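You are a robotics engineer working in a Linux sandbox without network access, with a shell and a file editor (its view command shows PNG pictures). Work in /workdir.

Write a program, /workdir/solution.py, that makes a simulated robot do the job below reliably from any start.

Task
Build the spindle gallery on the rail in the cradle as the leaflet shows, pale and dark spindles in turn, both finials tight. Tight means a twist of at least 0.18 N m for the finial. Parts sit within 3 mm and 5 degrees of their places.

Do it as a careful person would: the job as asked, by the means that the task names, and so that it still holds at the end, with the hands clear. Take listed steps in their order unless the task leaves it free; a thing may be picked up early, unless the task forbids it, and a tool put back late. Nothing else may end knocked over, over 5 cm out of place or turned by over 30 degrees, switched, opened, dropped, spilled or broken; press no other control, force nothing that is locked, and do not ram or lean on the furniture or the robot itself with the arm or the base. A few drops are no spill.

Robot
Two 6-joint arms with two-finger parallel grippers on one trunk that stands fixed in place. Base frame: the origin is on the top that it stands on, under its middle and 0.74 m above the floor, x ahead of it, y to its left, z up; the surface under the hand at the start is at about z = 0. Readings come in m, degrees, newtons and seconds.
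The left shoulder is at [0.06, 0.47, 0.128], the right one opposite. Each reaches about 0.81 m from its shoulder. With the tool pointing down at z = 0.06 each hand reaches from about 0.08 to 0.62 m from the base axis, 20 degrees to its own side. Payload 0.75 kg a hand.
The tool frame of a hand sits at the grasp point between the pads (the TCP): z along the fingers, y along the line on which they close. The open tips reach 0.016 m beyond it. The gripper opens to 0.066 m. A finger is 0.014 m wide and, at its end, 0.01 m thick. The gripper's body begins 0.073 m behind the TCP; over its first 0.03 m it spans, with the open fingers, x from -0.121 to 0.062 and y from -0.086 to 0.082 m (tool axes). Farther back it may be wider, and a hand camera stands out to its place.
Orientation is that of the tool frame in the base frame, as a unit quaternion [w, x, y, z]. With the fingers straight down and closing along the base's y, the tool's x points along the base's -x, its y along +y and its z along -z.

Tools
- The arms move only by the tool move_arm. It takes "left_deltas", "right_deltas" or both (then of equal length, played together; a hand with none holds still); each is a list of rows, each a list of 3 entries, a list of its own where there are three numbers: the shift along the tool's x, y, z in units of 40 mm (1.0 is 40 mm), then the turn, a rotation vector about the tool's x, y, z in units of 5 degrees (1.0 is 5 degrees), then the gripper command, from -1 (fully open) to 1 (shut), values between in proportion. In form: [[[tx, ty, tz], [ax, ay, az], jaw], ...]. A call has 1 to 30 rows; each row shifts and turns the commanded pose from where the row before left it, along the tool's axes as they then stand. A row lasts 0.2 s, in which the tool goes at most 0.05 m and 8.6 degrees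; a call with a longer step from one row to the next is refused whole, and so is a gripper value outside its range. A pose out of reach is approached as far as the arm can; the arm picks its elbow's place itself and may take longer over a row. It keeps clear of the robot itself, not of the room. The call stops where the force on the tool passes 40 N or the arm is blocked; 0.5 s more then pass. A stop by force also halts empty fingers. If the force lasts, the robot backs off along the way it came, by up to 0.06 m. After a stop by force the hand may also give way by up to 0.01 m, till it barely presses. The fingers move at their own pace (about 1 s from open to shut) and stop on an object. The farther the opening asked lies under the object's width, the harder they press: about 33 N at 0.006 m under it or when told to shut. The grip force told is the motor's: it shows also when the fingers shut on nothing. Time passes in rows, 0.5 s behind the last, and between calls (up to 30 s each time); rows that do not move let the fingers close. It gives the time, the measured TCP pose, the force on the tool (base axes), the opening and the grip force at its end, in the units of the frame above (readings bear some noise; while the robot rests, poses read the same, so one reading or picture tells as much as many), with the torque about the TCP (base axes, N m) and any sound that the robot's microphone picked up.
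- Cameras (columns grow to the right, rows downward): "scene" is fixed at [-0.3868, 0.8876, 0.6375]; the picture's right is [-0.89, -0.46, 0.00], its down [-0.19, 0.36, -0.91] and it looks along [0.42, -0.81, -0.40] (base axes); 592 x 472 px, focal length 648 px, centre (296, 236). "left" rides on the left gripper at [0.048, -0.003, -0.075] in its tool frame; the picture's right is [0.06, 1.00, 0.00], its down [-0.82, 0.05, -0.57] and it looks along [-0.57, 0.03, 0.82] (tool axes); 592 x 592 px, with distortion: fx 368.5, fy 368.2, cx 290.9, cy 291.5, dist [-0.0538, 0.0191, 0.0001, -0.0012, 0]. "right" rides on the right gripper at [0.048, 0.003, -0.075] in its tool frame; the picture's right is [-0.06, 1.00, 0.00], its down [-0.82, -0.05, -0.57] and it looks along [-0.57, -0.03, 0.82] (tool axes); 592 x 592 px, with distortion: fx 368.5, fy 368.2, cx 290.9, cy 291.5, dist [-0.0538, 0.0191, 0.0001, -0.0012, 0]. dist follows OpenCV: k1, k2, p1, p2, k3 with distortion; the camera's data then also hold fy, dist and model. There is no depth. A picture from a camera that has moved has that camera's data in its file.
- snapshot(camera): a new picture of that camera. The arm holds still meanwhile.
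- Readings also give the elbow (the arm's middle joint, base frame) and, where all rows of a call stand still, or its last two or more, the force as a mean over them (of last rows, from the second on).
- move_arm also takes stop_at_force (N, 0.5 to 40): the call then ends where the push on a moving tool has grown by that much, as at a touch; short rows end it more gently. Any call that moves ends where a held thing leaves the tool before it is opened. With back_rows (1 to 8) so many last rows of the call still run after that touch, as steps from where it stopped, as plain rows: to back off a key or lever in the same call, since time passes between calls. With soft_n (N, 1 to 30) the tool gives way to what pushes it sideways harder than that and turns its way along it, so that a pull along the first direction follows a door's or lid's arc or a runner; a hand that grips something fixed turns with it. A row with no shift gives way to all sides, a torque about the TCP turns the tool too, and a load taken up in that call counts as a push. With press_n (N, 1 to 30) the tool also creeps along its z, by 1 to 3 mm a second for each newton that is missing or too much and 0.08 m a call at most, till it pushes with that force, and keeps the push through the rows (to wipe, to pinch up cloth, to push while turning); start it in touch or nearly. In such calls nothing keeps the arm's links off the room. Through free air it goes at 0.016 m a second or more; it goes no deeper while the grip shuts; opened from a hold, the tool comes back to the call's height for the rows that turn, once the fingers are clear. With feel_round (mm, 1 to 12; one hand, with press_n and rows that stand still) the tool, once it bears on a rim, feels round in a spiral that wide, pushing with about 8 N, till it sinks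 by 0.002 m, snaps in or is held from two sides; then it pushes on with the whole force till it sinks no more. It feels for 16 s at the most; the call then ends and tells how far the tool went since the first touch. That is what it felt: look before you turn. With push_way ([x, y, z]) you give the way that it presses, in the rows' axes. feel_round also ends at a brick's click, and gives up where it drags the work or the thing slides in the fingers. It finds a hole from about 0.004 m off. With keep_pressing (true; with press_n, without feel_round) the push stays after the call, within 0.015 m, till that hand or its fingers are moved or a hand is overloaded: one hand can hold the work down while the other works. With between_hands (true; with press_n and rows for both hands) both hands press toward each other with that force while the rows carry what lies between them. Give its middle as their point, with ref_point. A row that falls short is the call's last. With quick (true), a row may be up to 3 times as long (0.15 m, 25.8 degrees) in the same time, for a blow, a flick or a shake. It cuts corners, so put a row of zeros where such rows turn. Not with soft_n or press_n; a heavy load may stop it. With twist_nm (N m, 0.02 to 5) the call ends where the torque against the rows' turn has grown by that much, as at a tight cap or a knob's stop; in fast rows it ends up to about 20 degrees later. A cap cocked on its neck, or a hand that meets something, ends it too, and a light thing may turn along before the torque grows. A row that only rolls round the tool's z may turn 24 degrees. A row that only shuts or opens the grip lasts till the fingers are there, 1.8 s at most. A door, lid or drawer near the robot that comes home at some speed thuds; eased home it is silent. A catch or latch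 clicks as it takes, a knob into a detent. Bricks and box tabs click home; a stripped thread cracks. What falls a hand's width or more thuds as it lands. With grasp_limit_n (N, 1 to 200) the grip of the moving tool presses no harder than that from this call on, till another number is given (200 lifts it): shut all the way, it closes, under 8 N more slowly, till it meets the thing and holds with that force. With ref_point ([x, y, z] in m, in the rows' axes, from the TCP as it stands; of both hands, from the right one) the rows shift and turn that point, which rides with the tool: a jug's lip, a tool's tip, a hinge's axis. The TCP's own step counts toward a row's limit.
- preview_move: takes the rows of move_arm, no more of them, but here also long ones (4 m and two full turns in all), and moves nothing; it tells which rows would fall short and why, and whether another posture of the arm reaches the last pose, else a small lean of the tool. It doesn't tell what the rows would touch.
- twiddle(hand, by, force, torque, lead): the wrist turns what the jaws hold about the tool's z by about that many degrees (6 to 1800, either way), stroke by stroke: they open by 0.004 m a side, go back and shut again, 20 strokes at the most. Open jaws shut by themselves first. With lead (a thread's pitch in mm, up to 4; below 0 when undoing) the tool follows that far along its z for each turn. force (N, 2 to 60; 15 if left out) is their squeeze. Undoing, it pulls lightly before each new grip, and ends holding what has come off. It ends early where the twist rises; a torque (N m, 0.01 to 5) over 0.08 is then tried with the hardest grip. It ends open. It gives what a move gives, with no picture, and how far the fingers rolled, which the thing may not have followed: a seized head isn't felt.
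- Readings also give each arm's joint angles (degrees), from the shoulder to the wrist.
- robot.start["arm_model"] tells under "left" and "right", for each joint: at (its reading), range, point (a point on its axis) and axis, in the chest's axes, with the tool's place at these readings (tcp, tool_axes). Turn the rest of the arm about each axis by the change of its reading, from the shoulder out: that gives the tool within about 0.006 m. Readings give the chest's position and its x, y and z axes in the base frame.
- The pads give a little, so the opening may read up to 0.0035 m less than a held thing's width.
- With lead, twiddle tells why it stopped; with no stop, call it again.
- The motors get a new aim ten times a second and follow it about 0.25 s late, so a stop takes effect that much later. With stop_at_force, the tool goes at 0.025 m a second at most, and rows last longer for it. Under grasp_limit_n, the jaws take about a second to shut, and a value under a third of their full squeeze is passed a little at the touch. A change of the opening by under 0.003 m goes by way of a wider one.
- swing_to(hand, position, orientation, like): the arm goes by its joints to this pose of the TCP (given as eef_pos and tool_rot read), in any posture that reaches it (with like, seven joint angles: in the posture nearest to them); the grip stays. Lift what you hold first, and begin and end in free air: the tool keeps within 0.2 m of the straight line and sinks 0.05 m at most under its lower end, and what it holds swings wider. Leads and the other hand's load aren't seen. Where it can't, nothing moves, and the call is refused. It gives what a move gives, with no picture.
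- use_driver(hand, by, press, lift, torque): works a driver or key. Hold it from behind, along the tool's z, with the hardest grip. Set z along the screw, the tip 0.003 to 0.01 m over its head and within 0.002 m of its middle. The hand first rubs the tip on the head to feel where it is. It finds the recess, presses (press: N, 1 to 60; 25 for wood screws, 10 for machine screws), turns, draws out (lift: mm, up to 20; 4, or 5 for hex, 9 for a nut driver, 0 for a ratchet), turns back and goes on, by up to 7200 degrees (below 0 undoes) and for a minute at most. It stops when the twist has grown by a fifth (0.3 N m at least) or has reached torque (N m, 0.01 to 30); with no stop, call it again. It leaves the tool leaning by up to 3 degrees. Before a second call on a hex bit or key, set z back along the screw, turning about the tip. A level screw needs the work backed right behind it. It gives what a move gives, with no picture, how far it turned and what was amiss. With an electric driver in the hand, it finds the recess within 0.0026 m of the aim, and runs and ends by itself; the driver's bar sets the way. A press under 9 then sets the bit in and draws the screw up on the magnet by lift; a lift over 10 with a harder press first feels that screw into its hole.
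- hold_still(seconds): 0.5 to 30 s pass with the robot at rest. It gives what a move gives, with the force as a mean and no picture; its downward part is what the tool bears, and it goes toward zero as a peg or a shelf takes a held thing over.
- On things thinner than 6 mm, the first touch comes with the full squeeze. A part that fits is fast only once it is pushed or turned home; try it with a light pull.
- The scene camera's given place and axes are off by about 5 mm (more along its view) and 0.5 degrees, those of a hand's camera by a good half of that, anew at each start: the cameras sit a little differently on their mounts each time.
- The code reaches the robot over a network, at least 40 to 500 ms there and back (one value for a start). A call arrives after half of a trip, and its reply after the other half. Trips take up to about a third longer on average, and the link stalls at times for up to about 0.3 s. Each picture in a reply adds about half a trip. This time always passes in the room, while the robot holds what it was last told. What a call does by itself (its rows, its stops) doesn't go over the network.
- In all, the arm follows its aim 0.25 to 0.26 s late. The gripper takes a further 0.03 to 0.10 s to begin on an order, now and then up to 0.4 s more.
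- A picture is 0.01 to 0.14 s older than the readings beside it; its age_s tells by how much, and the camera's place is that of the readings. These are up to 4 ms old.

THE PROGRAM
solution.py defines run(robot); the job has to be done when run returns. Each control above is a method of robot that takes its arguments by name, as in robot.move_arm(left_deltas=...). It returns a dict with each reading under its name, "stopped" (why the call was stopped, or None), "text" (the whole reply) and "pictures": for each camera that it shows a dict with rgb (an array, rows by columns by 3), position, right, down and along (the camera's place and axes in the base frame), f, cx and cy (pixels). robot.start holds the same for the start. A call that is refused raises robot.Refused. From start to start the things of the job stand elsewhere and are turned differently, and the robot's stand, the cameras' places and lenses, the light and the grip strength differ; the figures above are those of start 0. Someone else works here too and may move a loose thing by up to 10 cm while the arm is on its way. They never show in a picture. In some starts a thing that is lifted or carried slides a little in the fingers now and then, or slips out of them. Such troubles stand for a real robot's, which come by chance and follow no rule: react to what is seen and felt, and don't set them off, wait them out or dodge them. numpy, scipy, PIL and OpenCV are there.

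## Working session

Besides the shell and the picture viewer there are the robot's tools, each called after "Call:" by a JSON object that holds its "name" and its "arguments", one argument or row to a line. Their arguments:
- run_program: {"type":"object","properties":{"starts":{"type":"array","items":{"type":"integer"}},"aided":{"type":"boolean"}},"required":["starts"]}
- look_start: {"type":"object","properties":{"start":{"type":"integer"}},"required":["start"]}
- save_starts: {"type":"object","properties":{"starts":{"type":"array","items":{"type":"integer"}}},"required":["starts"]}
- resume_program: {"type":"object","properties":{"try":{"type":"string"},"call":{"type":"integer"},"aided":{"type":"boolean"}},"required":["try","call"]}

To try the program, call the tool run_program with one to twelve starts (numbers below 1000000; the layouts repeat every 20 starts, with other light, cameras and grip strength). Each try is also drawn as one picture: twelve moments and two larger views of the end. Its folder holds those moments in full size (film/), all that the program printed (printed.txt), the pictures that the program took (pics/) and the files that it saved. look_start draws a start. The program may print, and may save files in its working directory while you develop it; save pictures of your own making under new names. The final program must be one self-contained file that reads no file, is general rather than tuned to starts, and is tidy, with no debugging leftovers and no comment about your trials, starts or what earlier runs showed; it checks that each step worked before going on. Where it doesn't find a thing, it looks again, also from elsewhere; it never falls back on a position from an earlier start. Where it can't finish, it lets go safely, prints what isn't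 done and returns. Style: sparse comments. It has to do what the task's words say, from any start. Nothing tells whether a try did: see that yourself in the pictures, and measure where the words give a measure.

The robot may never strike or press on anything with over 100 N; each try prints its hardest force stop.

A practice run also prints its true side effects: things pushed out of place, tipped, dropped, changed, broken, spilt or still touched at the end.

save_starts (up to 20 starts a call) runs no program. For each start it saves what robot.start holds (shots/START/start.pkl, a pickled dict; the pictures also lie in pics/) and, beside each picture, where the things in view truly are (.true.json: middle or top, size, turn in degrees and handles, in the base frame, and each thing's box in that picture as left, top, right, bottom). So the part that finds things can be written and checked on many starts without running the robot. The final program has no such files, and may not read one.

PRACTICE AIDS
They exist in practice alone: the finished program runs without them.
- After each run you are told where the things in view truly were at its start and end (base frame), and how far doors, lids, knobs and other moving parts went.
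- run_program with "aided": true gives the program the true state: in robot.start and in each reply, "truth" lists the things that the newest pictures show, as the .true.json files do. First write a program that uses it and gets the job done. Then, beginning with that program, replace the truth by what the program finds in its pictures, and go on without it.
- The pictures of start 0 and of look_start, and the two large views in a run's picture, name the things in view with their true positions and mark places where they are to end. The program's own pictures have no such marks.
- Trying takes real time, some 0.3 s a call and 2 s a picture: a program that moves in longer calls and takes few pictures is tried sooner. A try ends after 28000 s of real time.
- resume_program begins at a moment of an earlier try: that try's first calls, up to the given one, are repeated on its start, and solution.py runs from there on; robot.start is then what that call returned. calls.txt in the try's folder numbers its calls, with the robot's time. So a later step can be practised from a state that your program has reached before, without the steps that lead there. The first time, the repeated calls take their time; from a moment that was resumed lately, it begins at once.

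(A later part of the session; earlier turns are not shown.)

```bash
cd /workdir; cat src/a_geom.py src/b_shapes.py src/c_view.py
```

```text
"""Builds the spindle gallery. Lengths are in mm and angles in degrees."""
import re
from collections import namedtuple
from functools import lru_cache

import cv2
import numpy as np
from numpy.linalg import inv, norm
from scipy.spatial.transform import Rotation

# ---------------------------------------------------------------- geometry


def turn(vector):
    return cv2.Rodrigues(np.radians(np.asarray(vector, float)))[0]


def pose(x=0, y=0, z=0, rx=0, ry=0, rz=0):
    T = np.eye(4)
    T[:3, :3], T[:3, 3] = turn((rx, ry, rz)), (x, y, z)
    return T


def unpose(T):
    return np.r_[T[:3, 3], Rotation.from_matrix(T[:3, :3]).as_rotvec(degrees=True)]


def apply(T, points):
    return np.asarray(points) @ T[:3, :3].T + T[:3, 3]


def between(A, B, share):
    T = A @ pose(0, 0, 0, *share * unpose(inv(A) @ B)[3:])
    T[:3, 3] = A[:3, 3] + share * (B[:3, 3] - A[:3, 3])
    return T


def heading(T):
    return np.degrees(np.arctan2(T[1, 0], T[0, 0]))


def lean(T):
    return np.degrees(np.arccos(np.clip(T[2, 2], -1, 1)))


DOWN = pose(ry=180)
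UPPER_ARM, FOREARM, HAND = 305.9, 300.0, 199.8
SHOULDER = {"left": np.array([60, 470, 128.2]), "right": np.array([60, -470, 128.2])}
FLANGE = turn((0, 90, 0))


def forward(side, q):
    upper = turn((0, 0, q[0])) @ turn((0, q[1], 0))
    fore = upper @ turn((0, q[2] - 90, 0))
    hand = fore @ turn((q[3], 0, 0)) @ turn((0, q[4], 0)) @ turn((q[5], 0, 0))
    T = np.eye(4)
    T[:3, :3] = hand @ FLANGE
    T[:3, 3] = SHOULDER[side] + UPPER_ARM * upper[:, 2] + FOREARM * fore[:, 0] + HAND * hand[:, 0]
    return T


def stretch(side, T):
    return norm(T[:3, 3] - HAND * T[:3, 2] - SHOULDER[side])


def joints(side, T):
    w = T[:3, 3] - HAND * T[:3, 2] - SHOULDER[side]
    a, b, d = UPPER_ARM, FOREARM, np.clip(norm(w), 20, UPPER_ARM + FOREARM - 0.01)
    q0, q1, q2 = np.degrees([
        np.arctan2(w[1], w[0]),
        np.arctan2(np.hypot(w[0], w[1]), w[2]) - np.arccos((a * a + d * d - b * b) / (2 * a * d)),
        np.pi - np.arccos((a * a + b * b - d * d) / (2 * a * b))])
    M = (turn((0, 0, q0)) @ turn((0, q1 + q2 - 90, 0))).T @ T[:3, :3] @ FLANGE.T
    wrist = np.arctan2(M[1, 0], -M[2, 0]), np.arccos(np.clip(M[0, 0], -1, 1)), np.arctan2(M[0, 1], M[0, 2])
    return np.r_[q0, q1, q2, np.degrees(wrist)]


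# ---------------------------------------------------------------- shapes

COLOURS = {"table": (125, 125, 125), "rail": (178, 122, 90), "cradle": (100, 72, 68), "rack": (185, 160, 122),
           "pale": (170, 147, 108), "dark": (78, 53, 40), "post": (135, 85, 58), "hole": (58, 32, 18),
           "steel": (165, 165, 165), "finger": (38, 38, 38), "rail side": (115, 70, 48), "rack side": (125, 105, 75),
           "cradle side": (52, 35, 33), "paper": (200, 200, 200)}
RAIL_TOP, RACK_TOP, POST_X = 27.0, 19.0, 128.0


def block(hx, hy, z0, z1, x=0, y=0):
    return np.array([(x + a * hx, y + b * hy, z) for a in (-1, 1) for b in (-1, 1) for z in (z0, z1)], float)


def lathe(*profile, x=0, y=0):
    a = np.arange(24) * np.pi / 12
    return np.vstack([np.c_[x + 1.005 * r * np.cos(a), y + 1.005 * r * np.sin(a), z + 0 * a] for r, z in profile])


def mirrored(piece):
    return piece * (1, 1, -1)


SPINDLE_END = [lathe((4.5, 15), (5.5, 17.5), (4.2, 21)), lathe((4.2, 21), (6.5, 24), (6.5, 28))]
SPINDLE_TENON = lathe((4, 28), (4, 36.3), (2.5, 38))
SPINDLE = [lathe((4.5, -15), (7, -7), (7, 7), (4.5, 15)), *SPINDLE_END, *map(mirrored, SPINDLE_END), SPINDLE_TENON]
STUD = lathe((3, 21), (3, 47), (2.2, 48))
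SPINDLE_PLACES = [pose(x, y, 47) for x in (-54, -18, 18, 54) for y in (-28, 28)]
POST_PLACES = [pose(x, 0, 54) for x in (-35, 35)]


def slab(colour, hx, hy, z0, z1):
    return [(colour + " side", [block(hx, hy, z0, z1)]), (colour, [block(hx, hy, z1, z1)])]


def holes(z, places, radius=None):
    return ("hole", [lathe((radius, z), x=x, y=y) if radius else block(6.2, 6.2, z, z, x, y) for x, y in places])


# A shape is a list of bodies, each a colour and convex pieces, in the order that they cover one another.
SHAPES = {
    "rail": [*slab("cradle", 172, 34.2, 0, 17.3), *slab("rail", 150, 17, 17.3, RAIL_TOP),
             holes(RAIL_TOP, [(30 * i, 0) for i in range(-3, 4)], 4.1), holes(RAIL_TOP, [(-POST_X, 0), (POST_X, 0)])],
    "spindle rack": [*slab("rack", 75, 48, 0, RACK_TOP), holes(RACK_TOP, [T[:2, 3] for T in SPINDLE_PLACES], 4.3)],
    "post rack": [*slab("rack", 65, 28, 0, RACK_TOP), holes(RACK_TOP, [T[:2, 3] for T in POST_PLACES])],
    "top rail": [*slab("rail", 150, 12, -8, 8), holes(8, [(-POST_X, 0), (POST_X, 0)], 3.5)],
    "leaflet": [("paper", [np.array([(x, y, z) for x in (-215, 215) for y, z in ((0, 0), (134, 265), (193, 0))])])],
    "post": [("post", [block(11, 11, -35, 21)]), ("steel", [STUD])],
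    "spindle": [(None, SPINDLE)],
    "pale": [("pale", SPINDLE)],
    "dark": [("dark", SPINDLE)],
    "lying post": [("post", [block(11, 11, -35, 21), block(6, 6, -49, -35)]), ("steel", [STUD])],
    "lying pale": [("pale", [*SPINDLE, mirrored(SPINDLE_TENON)])],
    "lying dark": [("dark", [*SPINDLE, mirrored(SPINDLE_TENON)])],
    "finial": [("dark", [lathe((11.2, -18), (11.2, -16), (7.6, -11.5)), lathe((4.9, 13.5), (3, 18)),
                         lathe((7.6, -11.5), (14, -4.5), (14, 5.7), (4.9, 13.5))])],
}


def moved(T, bodies):
    return [(colour, [apply(T, piece) for piece in pieces]) for colour, pieces in bodies]


def finger_bodies(width):
    """The fingers as their own camera sees them, and the carriages that hide the corners of the picture."""
    plate = np.array([(7.7, 0, 16.9), (-2.1, 0, 16.9), (7.7, 2.2, 16.9),
                      (-28.1, 7.2, -55), (22.4, 7.2, -55), (22.4, 32.6, -55)]) + (0, width / 2, 0)
    carriage = block(25, 40, -60, -41, y=width / 2 + 56)
    return [("finger", [plate, plate * (1, -1, 1)]), (None, [carriage, carriage * (1, -1, 1)])]


# ---------------------------------------------------------------- pictures

MOUNT = {"left": pose(47.6, -2.7, -74.1, -28.07, -26.42, 83.63),
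         "right": pose(47.5, 2.7, -74.9, -26.83, -28.53, 90.22)}
TONES = {name: np.log(np.array(rgb) + 10.0) for name, rgb in COLOURS.items()}
# A fit: the correction, its covariance, the share of the outline found, that share among the points that fix the
# thing along its length, the number of points, and a source of other guesses along that length.
Fit = namedtuple("Fit", "step spread share lengthwise count slides")


def contrast(step):
    """A difference of log colours, with its brightness part played down."""
    return step - 0.7 * step.mean(-1, keepdims=True)


class View:
    def __init__(self, side, picture, width=66):
        self.side = side
        u, _, vt = np.linalg.svd(np.c_[picture["right"], picture["down"], picture["along"]])
        camera = pose(*1000 * np.array(picture["position"]))
        camera[:3, :3] = u @ vt
        self.tool = camera @ inv(MOUNT[side])
        self.q, self.width, self.camera = joints(side, self.tool), width, camera
        self.f = np.array([picture["f"], picture.get("fy", picture["f"])])
        self.c = np.array([picture["cx"], picture["cy"]])
        K = np.array([[self.f[0], 0, self.c[0]], [0, self.f[1], self.c[1]], [0, 0, 1]])
        self.size = np.array(picture["rgb"].shape[1::-1])
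        maps = cv2.initUndistortRectifyMap(K, np.array(picture.get("dist", [0] * 5), float), None, K,
                                           tuple(self.size.tolist()), cv2.CV_32FC1)
        sharp = cv2.remap(picture["rgb"].astype(np.float32), *maps, cv2.INTER_CUBIC, borderMode=cv2.BORDER_REPLICATE)
        self.image = cv2.GaussianBlur(np.maximum(sharp, 0), (0, 0), 0.7)

    def project(self, P):
        return P[..., :2] / np.maximum(P[..., 2:], 1) * self.f + self.c

    def rays(self, uv):
        return np.c_[(uv - self.c) / self.f, np.ones(len(uv))]

    def sample(self, uv):
        flat = uv.astype(np.float32).reshape(len(uv), -1, 2)
        values = cv2.remap(self.image, flat, None, cv2.INTER_LINEAR, borderMode=cv2.BORDER_REPLICATE)
        return values.reshape(*uv.shape[:-1], 3)

    def inside(self, uv, margin=4):
        return ((uv > margin) & (uv < self.size - 1 - margin)).all(-1)

    def lookup(self, grid, uv):
        u = np.clip(np.round(uv), 0, self.size - 1).astype(int)
        return grid[u[..., 1], u[..., 0]]

    def tones(self, hidden):
        """Log colours over the table's own: brightness, redness and warmth."""
        tone = np.log(cv2.GaussianBlur(self.image, (0, 0), 0.8) + 10)
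        free = tone[::4, ::4][~hidden[::4, ::4]]
        warmth = free[:, 0] - free[:, 2]
        tone -= np.median(free[warmth <= np.percentile(warmth, 50)], 0) if len(free) else 0
        return tone.mean(-1), tone[..., 0] - tone[..., 1], tone[..., 0] - tone[..., 2]

    def hull(self, P):
        behind = P[:, 2] < 10
        if behind.all():
            return None
        if behind.any():
            a, b = P[behind][:, None], P[~behind][None]
            P = np.vstack([P[~behind], (a + (b - a) * (10 - a[..., 2:]) / (b - a)[..., 2:]).reshape(-1, 3)])
        uv = self.project(P)
        if (uv.max(0) < 0).any() or (uv.min(0) > self.size).any():
            return None
        return P[cv2.convexHull(uv.astype(np.float32), returnPoints=False)[:, 0]]

    def paint(self, bodies):
        """bodies: (colour, pieces in camera axes), the last on top. Gives their labels and their hulls."""
        labels, hulls = np.zeros(self.size[::-1], np.uint8), []
        for label, (colour, pieces) in enumerate(bodies, 1):
            hulls.append([h for h in map(self.hull, pieces) if h is not None and len(h) > 2])
            for h in hulls[-1]:
                corners = np.round(self.project(h) * 8).astype(np.int32)
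                cv2.fillConvexPoly(labels, corners, label, shift=3)
                if colour is None:
                    cv2.polylines(labels, [corners], True, label, 12, shift=3)
        return labels, hulls

    def outline(self, bodies, wanted):
        """Visible outline points of the wanted bodies, their outward normals and the colour step across them."""
        labels, hulls = self.paint(bodies)
        tones = np.array([TONES["table"]] + [TONES.get(colour, [np.nan] * 3) for colour, _ in bodies])
        found = [np.zeros((0, 8))]
        for k in wanted:
            for h in hulls[k]:
                uv, h2 = self.project(h), np.roll(h, -1, 0)
                along = np.roll(uv, -1, 0) - uv
                length = norm(along, axis=1) + 1e-9
                ends = np.cumsum(length)
                s = np.arange(1, ends[-1], np.clip(ends[-1] / 50, 2.5, 4.5))
                i = np.searchsorted(ends, s)
                t = (1 - (ends[i] - s) / length[i])[:, None]
                at, normal = uv[i] + t * along[i], along[i, ::-1] * (1, -1) / length[i, None]
                t = t * h[i, 2:] / (t * h[i, 2:] + (1 - t) * h2[i, 2:])
                inner, outer = self.lookup(labels, at - 1.5 * normal), self.lookup(labels, at + 2.5 * normal)
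                step = contrast(tones[k + 1] - tones[outer])
                keep = self.inside(at) & (inner == k + 1) & (outer <= k) & (norm(step, axis=1) > 0.17)
                found.append(np.c_[h[i] + t * (h2[i] - h[i]), normal, step][keep])
        found = np.vstack(found)
        return found[:, :3], found[:, 3:5], found[:, 5:] / norm(found[:, 5:], axis=1, keepdims=True)

    def profiles(self, uv, normal, step, reach):
        """Along each normal: the offsets, how well the colour step there matches, and its strength."""
        d = np.arange(-reach - 1.5, reach + 1.51, 0.5)
        across = normal[:, None, None, ::-1] * (1, -1) * np.array([-1.2, 0, 1.2])[:, None]
        colour = self.sample(uv[:, None, None] + d[:, None, None] * normal[:, None, None] + across).mean(2)
        a, b = colour[:, :-6], colour[:, 6:]
        match = (contrast(np.log((a + 10) / (b + 10))) * step[:, None]).sum(-1)
        return d[3:-3], match, norm(colour[:, 1:-5] - colour[:, 5:-1], axis=-1)

    def edges(self, uv, normal, step, reach):
        """Offset of the best edge on each normal, and the trust in it."""
        d, match, strength = self.profiles(uv, normal, step, reach + 1)
        peak = (strength[:, 1:-1] >= strength[:, :-2]) & (strength[:, 1:-1] > strength[:, 2:])
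        score = peak * np.tanh(np.maximum(match[:, 1:-1], 0) / 0.25) * np.exp(-(d[1:-1] / reach) ** 2)
        i, k = np.arange(len(uv)), score.argmax(1) + 1
        a, b, c = strength[i, k - 1], strength[i, k], strength[i, k + 1]
        shift = np.clip(0.25 * (a - c) / np.minimum(a - 2 * b + c, -1e-6), -0.5, 0.5)
        return d[k] + shift, peak[i, k - 1] * np.clip((match[i, k] - 0.02) / 0.06, 0, 1)

    def best_shift(self, uv, normal, step, spread):
        """The shift in the picture that lays an outline on its edges best."""
        reach = int(np.clip(2.5 * spread, 6, 50))
        d, match, _ = self.profiles(uv, normal, step, int(1.45 * reach))
        match = cv2.GaussianBlur(np.tanh(np.maximum(match, 0) / 0.2).astype(np.float32), (15, 1), 3)
        grid = np.mgrid[-reach:reach + 1:2, -reach:reach + 1:2].reshape(2, -1).T
        k = np.clip(np.round((grid @ normal.T - d[0]) * 2).astype(int), 0, len(d) - 1)
        score = match[np.arange(len(uv)), k].mean(1) * np.exp(-0.03 * (norm(grid, axis=1) / spread) ** 2)
        return grid[score.argmax()]

    def slopes(self, M, P, normal):
        """How far outline points move along their normals with the six motions of the frame M."""
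        g = normal * self.f / P[:, 2:]
        g = np.c_[g, -(g * P[:, :2]).sum(1) / P[:, 2]]
        return np.c_[g @ M[:3, :3], np.radians(np.cross(P - M[:3, 3], g) @ M[:3, :3])]

    def best_slides(self, P, normal, step, way, weight):
        """The two shifts along way, other than none, that lay an outline on edges best."""
        shifts = np.arange(-45, 45, np.clip(np.median(P[:, 2]) / self.f[0], 0.4, 1))
        uv = self.project(P + shifts[:, None, None] * way)
        ratio = (self.sample(uv - 2 * normal) + 10) / (self.sample(uv + 2 * normal) + 10)
        match = np.tanh(np.maximum((contrast(np.log(ratio)) * step).sum(-1), 0) / 0.2)
        score, found = np.where(self.inside(uv), match, 0.5) @ weight, [0]
        for _ in range(2):
            score[abs(shifts - found[-1]) < 3] = 0
            found.append(shifts[score.argmax()])
        return found[1:]

    def settle(self, M0, S, scene, x, reaches):
        """Draws the outline onto the edges near it, starting from the correction x."""
        weight = inv(S)
        for reach in reaches:
            M = M0 @ pose(*x)
            P, normal, step = self.outline(*scene(M))
            if len(P) < 12:
                return Fit(x, S, 0.0, 0.0, len(P), None)
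            J = self.slopes(M, P, normal)
            offset, trust = self.edges(self.project(P), normal, step, max(reach, 3))
            dx = np.zeros(6)
            for _ in range(6):
                w = trust / (1 + ((J @ dx - offset) / (0.3 * reach)) ** 2) * min(1, 120 / len(P))
                H = J.T @ (w[:, None] * J) + weight
                dx = np.linalg.solve(H, J.T @ (w * offset) - weight @ x)
            x = x + dx
        found = (trust > 0.5) & (abs(J @ dx - offset) < 0.9 + 0.4 * self.f[0] / P[:, 2])
        flow = np.array([self.project(P + way) - self.project(P) for way in M[:3, :3].T])
        across = ((flow * normal).sum(-1) / (norm(flow, axis=-1) + 1e-9)) ** 2
        axis = across.sum(1).argmin()
        lengthwise = (across[axis] @ found + 6 * found.mean()) / (across[axis].sum() + 6)
        slides = lambda: [pose(*np.eye(3)[axis] * d) for d in self.best_slides(P, normal, step, M[:3, axis], across[axis])]
        return Fit(x, inv(H), found.mean(), lengthwise, len(P), slides)

    def fit(self, M0, S, scene, widest=20):
        """Fits a pose, expected at M0 in camera axes with covariance S. scene(M) gives the bodies and those to fit."""
        x, reaches = np.zeros(6), (5, 4, 3, 2)
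        P, normal, step = self.outline(*scene(M0))
        if len(P) >= 12:
            J = self.slopes(M0, P, normal)
            spread = min(widest, np.median(np.sqrt((J @ S * J).sum(1))))
            if spread > 3:
                offset = normal @ self.best_shift(self.project(P), normal, step, spread)
                x, reaches = np.linalg.solve(J.T @ J / len(P) + inv(S), J.T @ offset / len(P)), (8, 6, 4, 3, 2)
        first = best = self.settle(M0, S, scene, x, reaches)
        if first.share > 0.3 and first.lengthwise < 0.8:  # long edges and rows of holes also fit where they are not
            for slide in first.slides():
                start = unpose(pose(*first.step) @ slide)
                other = self.settle(M0, S + np.outer(start - first.step, start - first.step), scene, start, (6, 4, 3, 2))
                if other.share > best.share and other.lengthwise > max(best.lengthwise, first.lengthwise + 0.12, 0.65):
                    best = other
        return best
```

```bash
cd /workdir; cat src/d_world.py
```

```text
# ---------------------------------------------------------------- the map

COLUMNS = ("post", "spindle", "pale", "dark")
ON_TABLE = (40, 40, 0.2, 0.15, 0.15, 20)
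IN_HOLE = (0.1, 0.1, 0.1, 0.2, 0.2, 0.3)
FIT_FLOOR = np.diag([0.08, 0.08, 0.08, 0.08, 0.08, 0.05]) ** 2
PLAY = np.array([0.15, 0.2, 0.25, 0.4, 0.4, 0.35])
CELL, CELLS, MAP_MIDDLE = 2.5, 500, np.array([250.0, -40.0])


class Unknown:
    """Six numbers of the map's joint estimate."""

    def __init__(self, world, spread=(0,) * 6):
        self.world, self.at = world, np.arange(6) + len(world.x)
        world.x, world.P = np.pad(world.x, (0, 6)), np.pad(world.P, (0, 6))
        self.loosen(spread)

    @property
    def value(self):
        return self.world.x[self.at]

    def loosen(self, spread):
        self.world.P[self.at, self.at] += np.square(spread)

    def fade(self, keep, spread):
        self.world.x[self.at] *= keep
        self.world.P[self.at] *= np.reshape(keep, (-1, 1))
        self.world.P[:, self.at] *= keep
        self.loosen(spread)


class Thing(Unknown):
    def __init__(self, world, kind):
        self.kind, self.parent, self.base, self.last = kind, None, None, pose(*MAP_MIDDLE)
        super().__init__(world)
        world.things.append(self)

    def put(self, parent, T, spread):
        self.parent, self.base = parent, T
        self.fade(0, spread)

    def loosen(self, spread):
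        """For a thing on the table, the spread is along the table's axes."""
        R = np.kron(np.eye(2), self.base[:3, :3] if self.base is not None and not self.parent else np.eye(3))
        self.world.P[np.ix_(self.at, self.at)] += R.T * np.square(spread) @ R

    def lose(self):
        self.last, self.parent, self.base = self.place, None, None

    def chain(self):
        return [self] + (self.parent.chain() if self.parent else [])

    @property
    def known(self):
        return self.base is not None and (not isinstance(self.parent, Thing) or self.parent.known)

    @property
    def held(self):
        return isinstance(self.parent, Hand)

    @property
    def local(self):
        return self.base @ pose(*self.value)

    @property
    def place(self):
        return self.parent.place @ self.local if self.parent else self.local

    @property
    def shape(self):
        return SHAPES.get("lying " + self.kind if self.parent is None else self.kind) or SHAPES[self.kind]

    @property
    def layer(self):
        if self.held:
            return 5
        if self.kind in COLUMNS:
            return 1
        if self.kind == "leaflet":
            return -1
        if self.kind == "top rail":
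            return 2 if self.parent else 0
        return (3 if self.parent else 1) if self.kind == "finial" else 0


class Hand:
    """Where a hand and its camera truly are: lasting joint errors, passing ones, and the camera's seat."""

    def __init__(self, world, side):
        self.world, self.side, self.q, self.last_seen = world, side, np.zeros(6), np.zeros(6)
        self.bias = Unknown(world, (0.5, 0.8, 1.0, 2.5, 2.5, 3.0))
        self.play = Unknown(world, PLAY)
        self.eye = Unknown(world, (2, 2, 4, 0.3, 0.3, 0.3))
        world.hands[side] = self

    def chain(self):
        return [self.bias, self.play]

    @property
    def error(self):
        return self.bias.value + self.play.value

    @property
    def place(self):
        return forward(self.side, self.q + self.error)

    @property
    def mount(self):
        return MOUNT[self.side] @ pose(*self.eye.value)

    def camera(self, view):
        return forward(self.side, view.q + self.error) @ self.mount

    def advance(self, q):
        travel = abs(q - self.last_seen)
        keep = 0.995 * np.exp(-0.5 * ((travel + 0.3 * travel.max()) / 12) ** 2)
        self.play.fade(keep, PLAY * np.sqrt(1 - keep ** 2))
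        self.bias.loosen(np.full(6, 0.015 * np.sqrt(travel[1:5].max())))
        self.last_seen = q


class World:
    def __init__(self):
        self.x, self.P, self.things, self.hands = np.zeros(0), np.zeros((0, 0)), [], {}

    def save(self):
        return self.x.copy(), self.P.copy(), [(t.parent, t.base) for t in self.things]

    def restore(self, saved):
        self.x, self.P = saved[0].copy(), saved[1].copy()
        for thing, (parent, base) in zip(self.things, saved[2]):
            thing.parent, thing.base = parent, base

    def bodies(self, view, target=None, M=None):
        """All that the view should show, and which bodies belong to the target, drawn at M."""
        hand = self.hands[view.side]
        camera = hand.camera(view)
        to_camera = inv(camera)
        away = {thing: norm(thing.place[:2, 3] - camera[:2, 3]) for thing in self.things if thing.known}
        load = min((far for thing, far in away.items() if thing.held and thing.kind in COLUMNS), default=0)
        drawn = [(4, 0, False, [(None, p) for _, p in moved(inv(hand.mount), finger_bodies(view.width))])]
        for thing, far in away.items():
            member = target in thing.chain()
            T = (M @ inv(target.place) if member else to_camera) @ thing.place
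            layer = 6 if thing.layer == 1 and far < load - 12 else thing.layer
            drawn.append((layer, -far, member, moved(T, thing.shape)))
        if target and target.held:
            drawn[0] = (4, 0, False, moved(inv(hand.mount), finger_bodies(view.width)))
        drawn = [(member, body) for _, _, member, shape in sorted(drawn, key=lambda d: d[:2]) for body in shape]
        return [body for _, body in drawn], [k for k, (member, body) in enumerate(drawn) if member and body[0]]

    def measure(self, view, unknowns, relative, scene, least=0.6, widest=20):
        """Fits an outline and, if enough of it is there, corrects the map. Gives the share found, None if unseen."""
        at = np.unique(np.concatenate([u.at for u in unknowns]))
        M0, J = relative(), np.zeros((6, len(self.x)))
        for i in at:
            self.x[i] += 0.01
            J[:, i] = unpose(inv(M0) @ relative()) / 0.01
            self.x[i] -= 0.01
        S = J @ self.P @ J.T + FIT_FLOOR
        fit = view.fit(M0, S, scene, widest)
        if fit.count < 20:
            return None
        if fit.step @ np.linalg.solve(S, fit.step) > 50:
            return 0.0
        share = min(fit.share, fit.lengthwise + 0.1)
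        if share >= least:
            gain = self.P @ J.T @ inv(S)
            self.x += gain @ fit.step
            self.P -= gain @ (S - fit.spread) @ gain.T
        return share

    def observe(self, view, thing, **options):
        hand = self.hands[view.side]
        share = self.measure(view, [*hand.chain(), hand.eye, *thing.chain()],
                             lambda: inv(hand.camera(view)) @ thing.place,
                             lambda M: self.bodies(view, thing, M), **options)
        view.camera = hand.camera(view)
        return share

    def follow(self, view, thing, spread, guesses=()):
        """Observes a thing that has most likely stayed put, but may have shifted by spread or to one of the guesses."""
        before, trials = self.save(), []
        for guess in (None, pose(), *guesses):
            self.restore(before)
            if guess is not None:
                thing.put(thing.parent, thing.local @ guess, spread)
            share = self.observe(view, thing, least=0.45)
            if share is None and guess is None:
                return None
            trials.append(((share or 0) - 0.08 * (guess is not None), share or 0, self.save()))
            if max(t[1] for t in trials) > (0.85 if guess is None else 0.6):
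                break
        _, share, saved = max(trials, key=lambda t: t[0])
        self.restore(saved)
        view.camera = self.hands[view.side].camera(view)
        return share

    def calibrate(self, view):
        hand = self.hands[view.side]
        (colour, plates), carriages = finger_bodies(view.width)
        for plate in plates:
            self.measure(view, [hand.eye], lambda: inv(hand.mount),
                         lambda M: (moved(M, [(colour, [plate]), carriages]), [0]), least=0.8)

    def in_sight(self, view, thing):
        M = inv(self.hands[view.side].camera(view)) @ thing.place
        return len(view.outline(*self.bodies(view, thing, M))[0])

    def stuffs(self, view):
        """Which pixels show what stuff, leaving out those that known things explain."""
        hand = self.hands[view.side]
        bodies = moved(inv(hand.mount), finger_bodies(view.width))
        for thing in self.things:
            if thing.known:
                bodies += moved(inv(hand.mount) @ thing.local if thing.parent is hand
                                else inv(view.camera) @ thing.place, thing.shape)
        hidden = view.paint([(None, [piece for _, pieces in bodies for piece in pieces])])[0] > 0
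        light, red, warm = view.tones(hidden)
        wood, reddish = warm > 0.16, red > 0.45 * warm
        return {"seen": ~hidden,
                "rack": wood & ~reddish & (light > -0.5),
                "rail": wood & reddish & (light > -0.45),
                "reddish": wood & reddish,
                "dark": (warm > 0.22) & reddish & (light < -0.3),
                "paper": ~wood & (light > 0.25),
                "bare": ~wood & (light < 0.3)}

    def search(self, views, pattern, step=4):
        """The poses on the table at which a pattern matches best, with their scores."""
        height, patches, turns, _ = pattern
        axis = (np.arange(CELLS) - CELLS / 2) * CELL
        grid = np.stack([*np.meshgrid(axis + MAP_MIDDLE[0], axis + MAP_MIDDLE[1]), np.full((CELLS, CELLS), height)], -1)
        maps = {name: np.zeros((CELLS, CELLS), np.float32) for name in {"seen", *(p[0] for p in patches)}}
        for view in views:
            P = apply(inv(view.camera), grid)
            uv, stuffs = view.project(P), self.stuffs(view)
            weight = (view.inside(uv) & (P[..., 2] > 30) & view.lookup(stuffs["seen"], uv)) * (300 / norm(P, axis=-1)) ** 6
            for name in maps:
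                maps[name] += weight * view.lookup(stuffs[name], uv)
        seen = maps.pop("seen") + 0.004
        maps = {name: (value + 0.4 * 0.004) / seen for name, value in maps.items()}
        best, best_yaw = np.zeros((CELLS, CELLS), np.float32), np.zeros((CELLS, CELLS))
        for yaw in range(0, turns, step):
            A = cv2.getRotationMatrix2D((CELLS / 2, CELLS / 2), yaw, 1)
            turned = {name: cv2.warpAffine(value, A, (CELLS, CELLS)) for name, value in maps.items()}
            score = np.ones((CELLS, CELLS), np.float32)
            for name, x, y, hx, hy, weight in patches:
                mean = cv2.blur(turned[name], (2 * round(hx / CELL) + 1, 2 * round(hy / CELL) + 1))
                score *= np.roll(0.1 + 0.9 * np.maximum(mean, 0), (-round(y / CELL), -round(x / CELL)), (0, 1)) ** weight
            score = cv2.warpAffine(score, A, (CELLS, CELLS), flags=cv2.WARP_INVERSE_MAP | cv2.INTER_LINEAR)
            best_yaw[score > best] = yaw
            best = np.maximum(best, score)
        best[(abs(grid[..., 0] - 280) > 370) | (abs(grid[..., 1]) > 570)] = 0
        found = []
        for _ in range(4):
            i = np.unravel_index(best.argmax(), best.shape)
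            found.append((float(best[i]), pose(*grid[i][:2], rz=best_yaw[i])))
            best[norm(grid[..., :2] - grid[i][:2], axis=-1) < 30] = 0
        return found


def framed(stuff, hx, hy, gap, weight=0.25):
    """Patches for a box of one stuff with bare table round it."""
    return [(stuff, 0, 0, hx, hy, 1),
            *[("bare", s * (hx + gap), 0, 4, hy, weight) for s in (-1, 1)],
            *[("bare", 0, s * (hy + gap), hx, 4, weight) for s in (-1, 1)]]


# How a thing looks from above: the height of its top, patches (stuff, x, y, half length, half width, weight), the turn
# after which these repeat, and the poses in which it may rest there.
Pattern = namedtuple("Pattern", "height patches turns rests")
PATTERNS = {
    "rail": Pattern(RAIL_TOP, framed("rail", 150, 16, 36, 0.1), 180, [pose()]),
    "spindle rack": Pattern(RACK_TOP, framed("rack", 74, 47, 14), 180, [pose()]),
    "post rack": Pattern(RACK_TOP, framed("rack", 64, 27, 14), 180, [pose()]),
    "top rail": Pattern(16, framed("rail", 149, 11, 12), 180, [pose(z=8)]),
    "finial": Pattern(18, framed("dark", 8, 8, 20), 1,
                      [pose(z=18)] + [pose(z=14, rz=yaw) @ pose(ry=90) for yaw in range(0, 360, 45)]),
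    "pale": Pattern(8, framed("rack", 32, 3, 13, 0.1), 180, [pose(z=7, ry=90)]),
    "dark": Pattern(8, framed("dark", 32, 3, 13, 0.1), 180, [pose(z=7, ry=90)]),
    "post": Pattern(18, framed("reddish", 28, 9, 13, 0.1), 180, [pose(11, 0, 11, ry=90), pose(-11, 0, 11, ry=-90)]),
    "leaflet": Pattern(0, [("paper", 0, 14, 208, 12, 1), ("bare", 0, -9, 208, 7, 0.5),
                           ("bare", -225, 6, 12, 8, 0.2), ("bare", 225, 6, 12, 8, 0.2)], 360, [pose()]),
}
```

```bash
cd /workdir; cat src/e_arm.py src/f_plan.py
```

```text
# ---------------------------------------------------------------- the arms

FULL_OPENING, LONGEST = 66.0, 592.0
LOWEST, HIGHEST = np.array([-170, -85, 0, -150, 12, -165]), np.array([170, 78, 160, 150, 120, 165])


class Trouble(Exception):
    pass


def reachable(side, T, longest=LONGEST):
    q = joints(side, T)
    return 130 < stretch(side, T) <= longest and bool(((q >= LOWEST) & (q <= HIGHEST)).all())


def within_reach(side, T):
    """T, drawn toward the shoulder if it lies too far out, and turned if it lies beyond a joint's end."""
    wanted = T[:3, 3]
    for _ in range(6):
        T = pose(*wanted - T[:3, 3]) @ T
        w = wanted - HAND * T[:3, 2] - SHOULDER[side]
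        share = np.sqrt(max(LONGEST ** 2 - w[2] ** 2, 0)) / norm(w[:2])
        q = joints(side, pose(*(min(share, 1) - 1) * w[:2]) @ T)
        T = forward(side, np.clip(q, LOWEST - 2, HIGHEST + 2))
        if ((q > LOWEST - 2.1) & (q < HIGHEST + 2.1)).all():
            break
    return T


def rest_pose(side):
    return pose(300, SHOULDER[side][1], 290) @ DOWN


def path(side, A, B, step):
    """Poses on a straight line from A to B, eased at both ends, that turn the way the joints can."""
    qa, qb = joints(side, A), joints(side, B)
    count = int(np.ceil(1.2 * max(norm(B[:3, 3] - A[:3, 3]) / step, abs(qb - qa).max() / 7, 0.5)))
    poses = []
    for t in np.arange(1, count + 1) / count:
        share = t - 0.08 * np.sin(2 * np.pi * t)
        T = forward(side, qa + share * (qb - qa))
        T[:3, 3] = A[:3, 3] + share * (B[:3, 3] - A[:3, 3])
        poses.append(within_reach(side, T))
    return poses


class Arm(Hand):
    """Keeps track of the commanded pose and leads it by the joints' friction and sag."""

    def __init__(self, robot, world, side):
        super().__init__(world, side)
        self.robot, self.shift, self.jaw = robot, np.zeros(3), -1.0
        self.read(robot.start)
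        self.resync()

    def read(self, reply):
        w, *xyz = reply[self.side + "_tool_rot"]
        self.reading = pose(*1000 * np.array(reply[self.side + "_eef_pos"]))
        self.reading[:3, :3] = Rotation.from_quat([*xyz, w]).as_matrix()
        self.q = joints(self.side, pose(*self.shift) @ self.reading)
        self.width = 1000 * reply[self.side + "_width"]
        self.reply = reply

    @property
    def empty(self):
        return self.width < 3.5

    def lag(self, q):
        radius = norm(forward(self.side, q)[:2, 3] - SHOULDER[self.side][:2]) / 1000
        sag = np.array([0, 0.46 - 3.65 * radius, -0.38, 0.06, -0.07, 0])
        return sag + self.slack * [0.17, 0.35 + 1.9 * radius, 0.4, 0.14, 0.28, 0.17]

    def resync(self):
        """After a call that has moved the commanded pose by itself."""
        self.slack, self.sure = np.zeros(6), False
        self.command = self.q.copy()

    def row(self, step):
        step = unpose(step)
        return [(step[:3] / 40).tolist(), (step[3:] / 5).tolist(), self.jaw]

    def cramp(self, T, width):
        """Asks the robot how near to its own body the hand would be at T with that opening: 0 (free) to 3 (barred)."""
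        inward = np.r_[SHOULDER[self.side][:2] - T[:2, 3], 0]
        if norm(inward) > 250:
            return 0
        inward /= norm(inward)
        wider = (width - self.width) / 2 * abs(inward @ T[:3, 1])  # the robot answers for the present opening
        ends = [pose(*(margin + wider) * inward + (0, 0, -margin)) @ T for margin in (-5, 0, 6)]
        stations = [joints(self.side, S) - self.error for S in (rest_pose(self.side), pose(z=200) @ T, *ends)]
        steps = [q for a, b in zip([self.command] + stations, stations[:3]) for q in np.linspace(a, b, 4)]
        poses = [forward(self.side, q) for q in steps + stations[3:]]
        rows = [self.row(inv(A) @ B) for A, B in zip(poses, poses[1:])]
        try:
            short = re.search(r"short: row ([\d, ]+)", self.robot.preview_move(**{self.side + "_deltas": rows})["text"])
        except self.robot.Refused:
            return 0
        return sum(int(n) > len(rows) - 3 for n in short[1].split(",")) if short else 0

    def play_rows(self, rows, options):
        """False if the stop that the options ask for came; any other stop is a trouble."""
        try:
            self.read(self.robot.move_arm(**{self.side + "_deltas": rows}, **options))
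        except self.robot.Refused as refusal:
            self.resync()
            raise Trouble(f"a move was refused: {refusal}")
        if self.reply["stopped"]:
            self.resync()
            if "left the tool" in self.reply["stopped"] or not {"stop_at_force", "twist_nm"} & set(options):
                raise Trouble(self.reply["stopped"])
        elif "out of reach" in self.reply["text"]:
            missed = norm(forward(self.side, self.command)[:3, 3] - forward(self.side, self.q)[:3, 3])
            self.resync()
            if missed > 20:
                raise Trouble(f"the {self.side} hand fell short")
        elif "press_n" in options:
            self.resync()
        return not self.reply["stopped"]

    def send(self, commands, **options):
        rows, last = [], forward(self.side, self.command)
        for q in commands:
            T = forward(self.side, q)
            step = unpose(inv(last) @ T)
            count = int(max(norm(step[:3]) / 45, norm(step[3:]) / 8)) + 1
            for share in 1 / np.arange(count, 0, -1):
                ahead = between(last, T, share)
                rows.append(self.row(inv(last) @ ahead))
                last = ahead
        self.command = commands[-1]
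        return all(self.play_rows(rows[i:i + 30], options) for i in range(0, len(rows), 30))

    def move(self, *goals, step=30, **options):
        """Through true poses of the tool."""
        commands, q, here = [], self.q, self.place
        for goal in goals:
            height = here[2, 3]
            for T in path(self.side, here, within_reach(self.side, goal), step):
                ahead = joints(self.side, T) - self.error
                self.slack = np.clip(self.slack + (ahead - q) / 0.06, -1, 1)
                q, here = ahead, T
                commands.append(q + self.lag(q))
        done = self.send(commands, **options)
        if not options and goals[-1][2, 3] < height + 1:
            self.command = self.command + (0.6 if self.sure else 1) * (self.q - q)
            self.sure = True
        return done

    def roll(self, degrees, step=24, sink=0.0, **options):
        """Turns the last joint alone."""
        count = int(abs(degrees) / step) + 1
        self.command = joints(self.side, forward(self.side, self.command) @ pose(z=sink, rz=degrees))
        return self.play_rows([self.row(pose(z=sink / count, rz=degrees / count))] * count, options)

    def press(self, force):
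        """Creeps straight down till the tool bears on its work with that force."""
        self.play_rows([self.row(pose())] * 8, {"press_n": force, "push_way": (-self.place[2, :3]).tolist()})

    def grip(self, width, **options):
        self.jaw = float(np.clip(1 - 2 * width / FULL_OPENING, -1, 1))
        self.send([self.command], **options)

    def look(self):
        picture = self.robot.snapshot(camera=self.side)["pictures"][self.side]
        view = View(self.side, picture, self.width)
        self.shift += 0.25 * (view.tool[:3, 3] - self.reading[:3, 3] - self.shift)
        self.q = view.q
        self.advance(view.q)
        view.camera = self.camera(view)
        return view


# ---------------------------------------------------------------- room to move


def solid(x, y, z, hx, hy, hz, radius=0, rx=0):
    """A box, rounded out by radius, with points along its edges."""
    half = np.array([hx, hy, hz], float)
    points = []
    for k in range(3):
        for corner in block(hx, hy, -hz, hz):
            line = np.tile(corner, (min(int(half[k] / 4) + 2, 40), 1))
            line[:, k] = np.linspace(-half[k], half[k], len(line))
            points.append(line)
    return pose(x, y, z, rx), half, radius, np.unique(np.vstack(points), axis=0)


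SPINDLE_SOLIDS = [solid(0, 0, 0, 0, 0, 21, 7), solid(0, 0, 0, 0, 0, 34, 4)]
SOLIDS = {
    "rail": [solid(0, 0, 9, 172, 34, 9), solid(0, 0, 22, 150, 17, 5)],
    "spindle rack": [solid(0, 0, 10, 75, 48, 9)],
    "post rack": [solid(0, 0, 10, 65, 28, 9)],
    "top rail": [solid(0, 0, 0, 150, 12, 8)],
    "leaflet": [solid(0, 67, 132, 214, 0, 148, 3, -26.8), solid(0, 163, 132, 214, 0, 136, 3, 12.5)],
    "post": [solid(0, 0, -7, 11, 11, 28), solid(0, 0, 0, 0, 0, 45, 3)],
    "spindle": SPINDLE_SOLIDS, "pale": SPINDLE_SOLIDS, "dark": SPINDLE_SOLIDS,
    "finial": [solid(0, 0, 0, 0, 0, 4, 14)],
}
ROBOT_SOLIDS = [solid(0, 0, 30, 0, 0, 20, 55), solid(-70, 0, 300, 60, 0, 300, 40),
                *[solid(60, y, 90, 0, 0, 70, 60) for y in (-470, 470)],
                *[solid(60, y, 0, 70, 70, 10, 5) for y in (-470, 470)]]
FINGER_SLICES = ((17, 2, 8, 0, 8), (2, -13, 13, 1.5, 13), (-13, -30, 18, 3, 19), (-30, -50, 24, 4.5, 26),
                 (-50, -73, 32, 6, 29))


def hand_solids(width):
    fingers = [solid(0, s * (width + y0 + y1) / 2, (z0 + z1) / 2, hx, (y1 - y0) / 2, (z0 - z1) / 2)
               for z0, z1, hx, y0, y1 in FINGER_SLICES for s in (-1, 1)]
    return fingers + [solid(0, 0, -95, 42, max(74, width / 2 + 53), 22, 2), solid(48, 0, -83, 14, 15, 12, 2),
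                      solid(-81, 0, -113, 41, 30, 37, 2), solid(0, 0, -190, 0, 0, 50, 50)]


class Crowd:
    """Solids that keep their places to one another."""

    def __init__(self, placed):
        solids = [(T @ S, half, radius, points) for T, group in placed for S, half, radius, points in group]
        self.frames = np.array([inv(s[0]) for s in solids])
        self.half, self.radius = np.array([s[1] for s in solids]), np.array([s[2] for s in solids], float)
        self.points = np.vstack([apply(s[0], s[3]) for s in solids])
        self.owner = np.concatenate([np.full(len(s[3]), i) for i, s in enumerate(solids)])
        self.starts = np.searchsorted(self.owner, range(len(solids)))
        self.low, self.high = self.bounds(self.points)

    def bounds(self, points):
        return (np.minimum.reduceat(points, self.starts) - self.radius[:, None],
                np.maximum.reduceat(points, self.starts) + self.radius[:, None])

    def distance(self, points, padding=0, among=slice(None)):
        frames = self.frames[among]
        local = points @ frames[:, :3, :3].transpose(0, 2, 1) + frames[:, None, :3, 3]
        outside = np.maximum(abs(local) - self.half[among, None], 0)
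        return (np.sqrt(np.einsum("ijk,ijk->ij", outside, outside)) - self.radius[among, None] - padding).min(initial=200)

    def gap(self, other, T, enough=15):
        """The least distance to another crowd that stands at T; none if that one reaches into the table."""
        points = apply(T, other.points)
        low, high = other.bounds(points)
        if low[:, 2].min() < 0:
            return 0
        near = ((low[:, None] < self.high + enough) & (high[:, None] > self.low - enough)).all(-1)
        mine, theirs = near.any(0), near.any(1)
        a, b = mine[self.owner], theirs[other.owner]
        return min(enough, self.distance(points[b], other.radius[other.owner[b]], mine),
                   other.distance(apply(inv(T), self.points[a]), self.radius[self.owner[a]], theirs))


@lru_cache(None)
def hand_crowd(width):
    return Crowd([(np.eye(4), hand_solids(width))])


def obstacles(world, but=None):
    return Crowd([(np.eye(4), ROBOT_SOLIDS)] + [(t.place, SOLIDS[t.kind]) for t in world.things
                                                if t.known and not t.held and t is not but])


# For each part: its width, the opening to reach round it, the height of the grip on it, the step of its symmetry.
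GRIPS = {"post": (22, 42, 0, 90), "pale": (14, 30, 2, 15), "dark": (14, 30, 2, 15),
         "top rail": (24, 42, 2, 180), "finial": (28, 48, 1.5, 15)}


def grasp(kind, tilt=0, roll=0, shift=0, depth=11):
    """The tool in the part's frame, leaning by tilt with its camera side low."""
    return pose(shift, 0, GRIPS[kind][2], rx=roll) @ pose(ry=-tilt) @ DOWN @ pose(z=-depth)


def grasps(kind, T):
    """For a part at T: (cost, grasp at the pick, grasp once the jaws have squared the part), the cheapest first."""
    if kind == "top rail":
        options = [(abs(tilt) / 5 + abs(roll) / 2 + abs(shift) / 10, grasp(kind, tilt, roll, shift), grasp(kind, tilt, 0, shift))
                   for tilt in (0, 10, 20, 30) for roll in (0, -5, 5, -10, 10) for shift in (0, -20, 20, -40, 40)]
    elif lean(T) > 45:
        depth = {"post": 11, "finial": 11}.get(kind, 14.5)
        options = [(tilt / 10, *[grasp(kind, tilt, depth=depth)] * 2) for tilt in (50, 55, 60, 65, 70, 80, 90)]
    else:
        options = [(tilt / 5 if tilt >= 0 else 4 - tilt / 3, *[grasp(kind, tilt)] * 2)
                   for tilt in (0, 10, 15, 20, 25, 30, 35, 40, 45, 50, -10, -20)]
    return sorted(options, key=lambda option: option[0])


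def variants(kind, T):
    """The poses in which a part looks the same as at T."""
    same = [T @ pose(rz=yaw) for yaw in range(0, 360, GRIPS[kind][3])]
    return same + [S @ pose(rx=180) for S in same] if kind in ("pale", "dark") and lean(T) > 45 else same


SIGHT_LINE = np.linspace((48, 0, -75), (0, 0, 11), 30)[:25]


def posture_cost(side, T, longest):
    if not (reachable(side, T, longest) and reachable(side, pose(z=35) @ T)):
        return np.inf
    q = joints(side, T)
    return max(stretch(side, T) - 545, 0) / 8 + max(35 - q[4], 0) / 6 + (q[5] / 100) ** 2 + (q[3] / 60) ** 2


def best_variant(side, kind, T, G, room, penalty, width, longest=582):
    """The cheapest (cost, variant of T) at which the tool can come down with the grasp G."""
    best = np.inf, T
    for posture, V in sorted(((posture_cost(side, V @ G, longest), V) for V in variants(kind, T)), key=lambda c: c[0]):
        gap, cost = np.inf, posture
        for z in (0, 12, 25, 45):
            if cost < best[0]:
                gap = min(gap, room.gap(hand_crowd(width), pose(z=z) @ V @ G))
                cost = posture + 30 / (1 + gap) - 30 / 16 if gap > 0.5 else np.inf
        if cost < best[0]:
            cost += 3 * (room.distance(apply(V @ G, SIGHT_LINE)) < 4) + penalty(side, V @ G, width)
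            best = min(best, (cost, V), key=lambda c: c[0])
    return best


Berth = namedtuple("Berth", "holder local")
Route = namedtuple("Route", "cost side part begin grasp berth")


def berth_place(berth):
    return berth.holder.place @ berth.local if berth.holder else berth.local


class Planner:
    """Chooses arm, grasp and turn for taking a part to a berth: a pose in a holder or, without one, on the table."""

    def __init__(self, world, penalty):
        self.room = lru_cache(None)(lambda part: obstacles(world, but=part))
        self.penalty, self.known = penalty, {}

    def best(self, side, part, T, G, *limits):
        key = side, part, T.tobytes(), G.tobytes(), limits
            self.known[key] = best_variant(side, part.kind, T, G, self.room(part), self.penalty, *limits)

    def leave(self, side, part, G, berth):
        """The cost of leaving a part, held by G, at a berth, and the berth turned to suit."""
        screwed = part.kind == "finial" and berth.holder is not None
        if screwed and lean(G) < 174:
            return np.inf, berth
        cost, end = self.best(side, part, berth_place(berth), G, GRIPS[part.kind][0] + 8, 570 if screwed else 582)
        return cost, Berth(berth.holder, inv(berth.holder.place) @ end if berth.holder else end)

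    def route(self, part, start, berth, bound):
        best = Route(bound, *[None] * 5)
        for cost, G, held in grasps(part.kind, start):
            for side in SHOULDER if cost < best.cost else ():
                there = cost + self.leave(side, part, held, berth)[0]
                if there < best.cost:
                    here, begin = self.best(side, part, start, G, GRIPS[part.kind][1])
                    best = min(best, Route(here + there, side, part, begin, G, berth), key=lambda r: r.cost)
        return best

    def table_berths(self, part, rest):
        """Clear spots on the table, those that both arms reach best first."""
        solids = Crowd([(rest, SOLIDS[part.kind])])
        spots = [pose(x, y) for x in range(100, 460, 20) for y in range(-240, 241, 30)]
        gaps = [max(self.room(part).gap(solids, pose(z=2) @ T, 70), 0) for T in spots]
        costs = [500 / (1 + gap) + max(stretch(side, T @ DOWN) for side in SHOULDER) / 8 for T, gap in zip(spots, gaps)]
        return [Berth(None, spots[i] @ rest) for i in np.argsort(costs)[:15] if gaps[i] > 20]

    def plan(self, parts, goal, stopovers):
        """The best route for one of the parts: to the goal or, where that is hard, to a stopover. May be None."""
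        best = Route(np.inf, *[None] * 5)
        for part in parts:
            best = min(best, self.route(part, part.place, goal, best.cost), key=lambda r: r.cost)
        for part in parts:
            for berth in stopovers(part) if best.cost > 18 else ():
                onward = self.route(part, berth_place(berth), goal, best.cost - 8)
                first = self.route(part, part.place, berth, best.cost - 8) if onward.side else onward
                if first.side:
                    best = first._replace(cost=max(first.cost, onward.cost) + 8)
        return best if best.side else None
```

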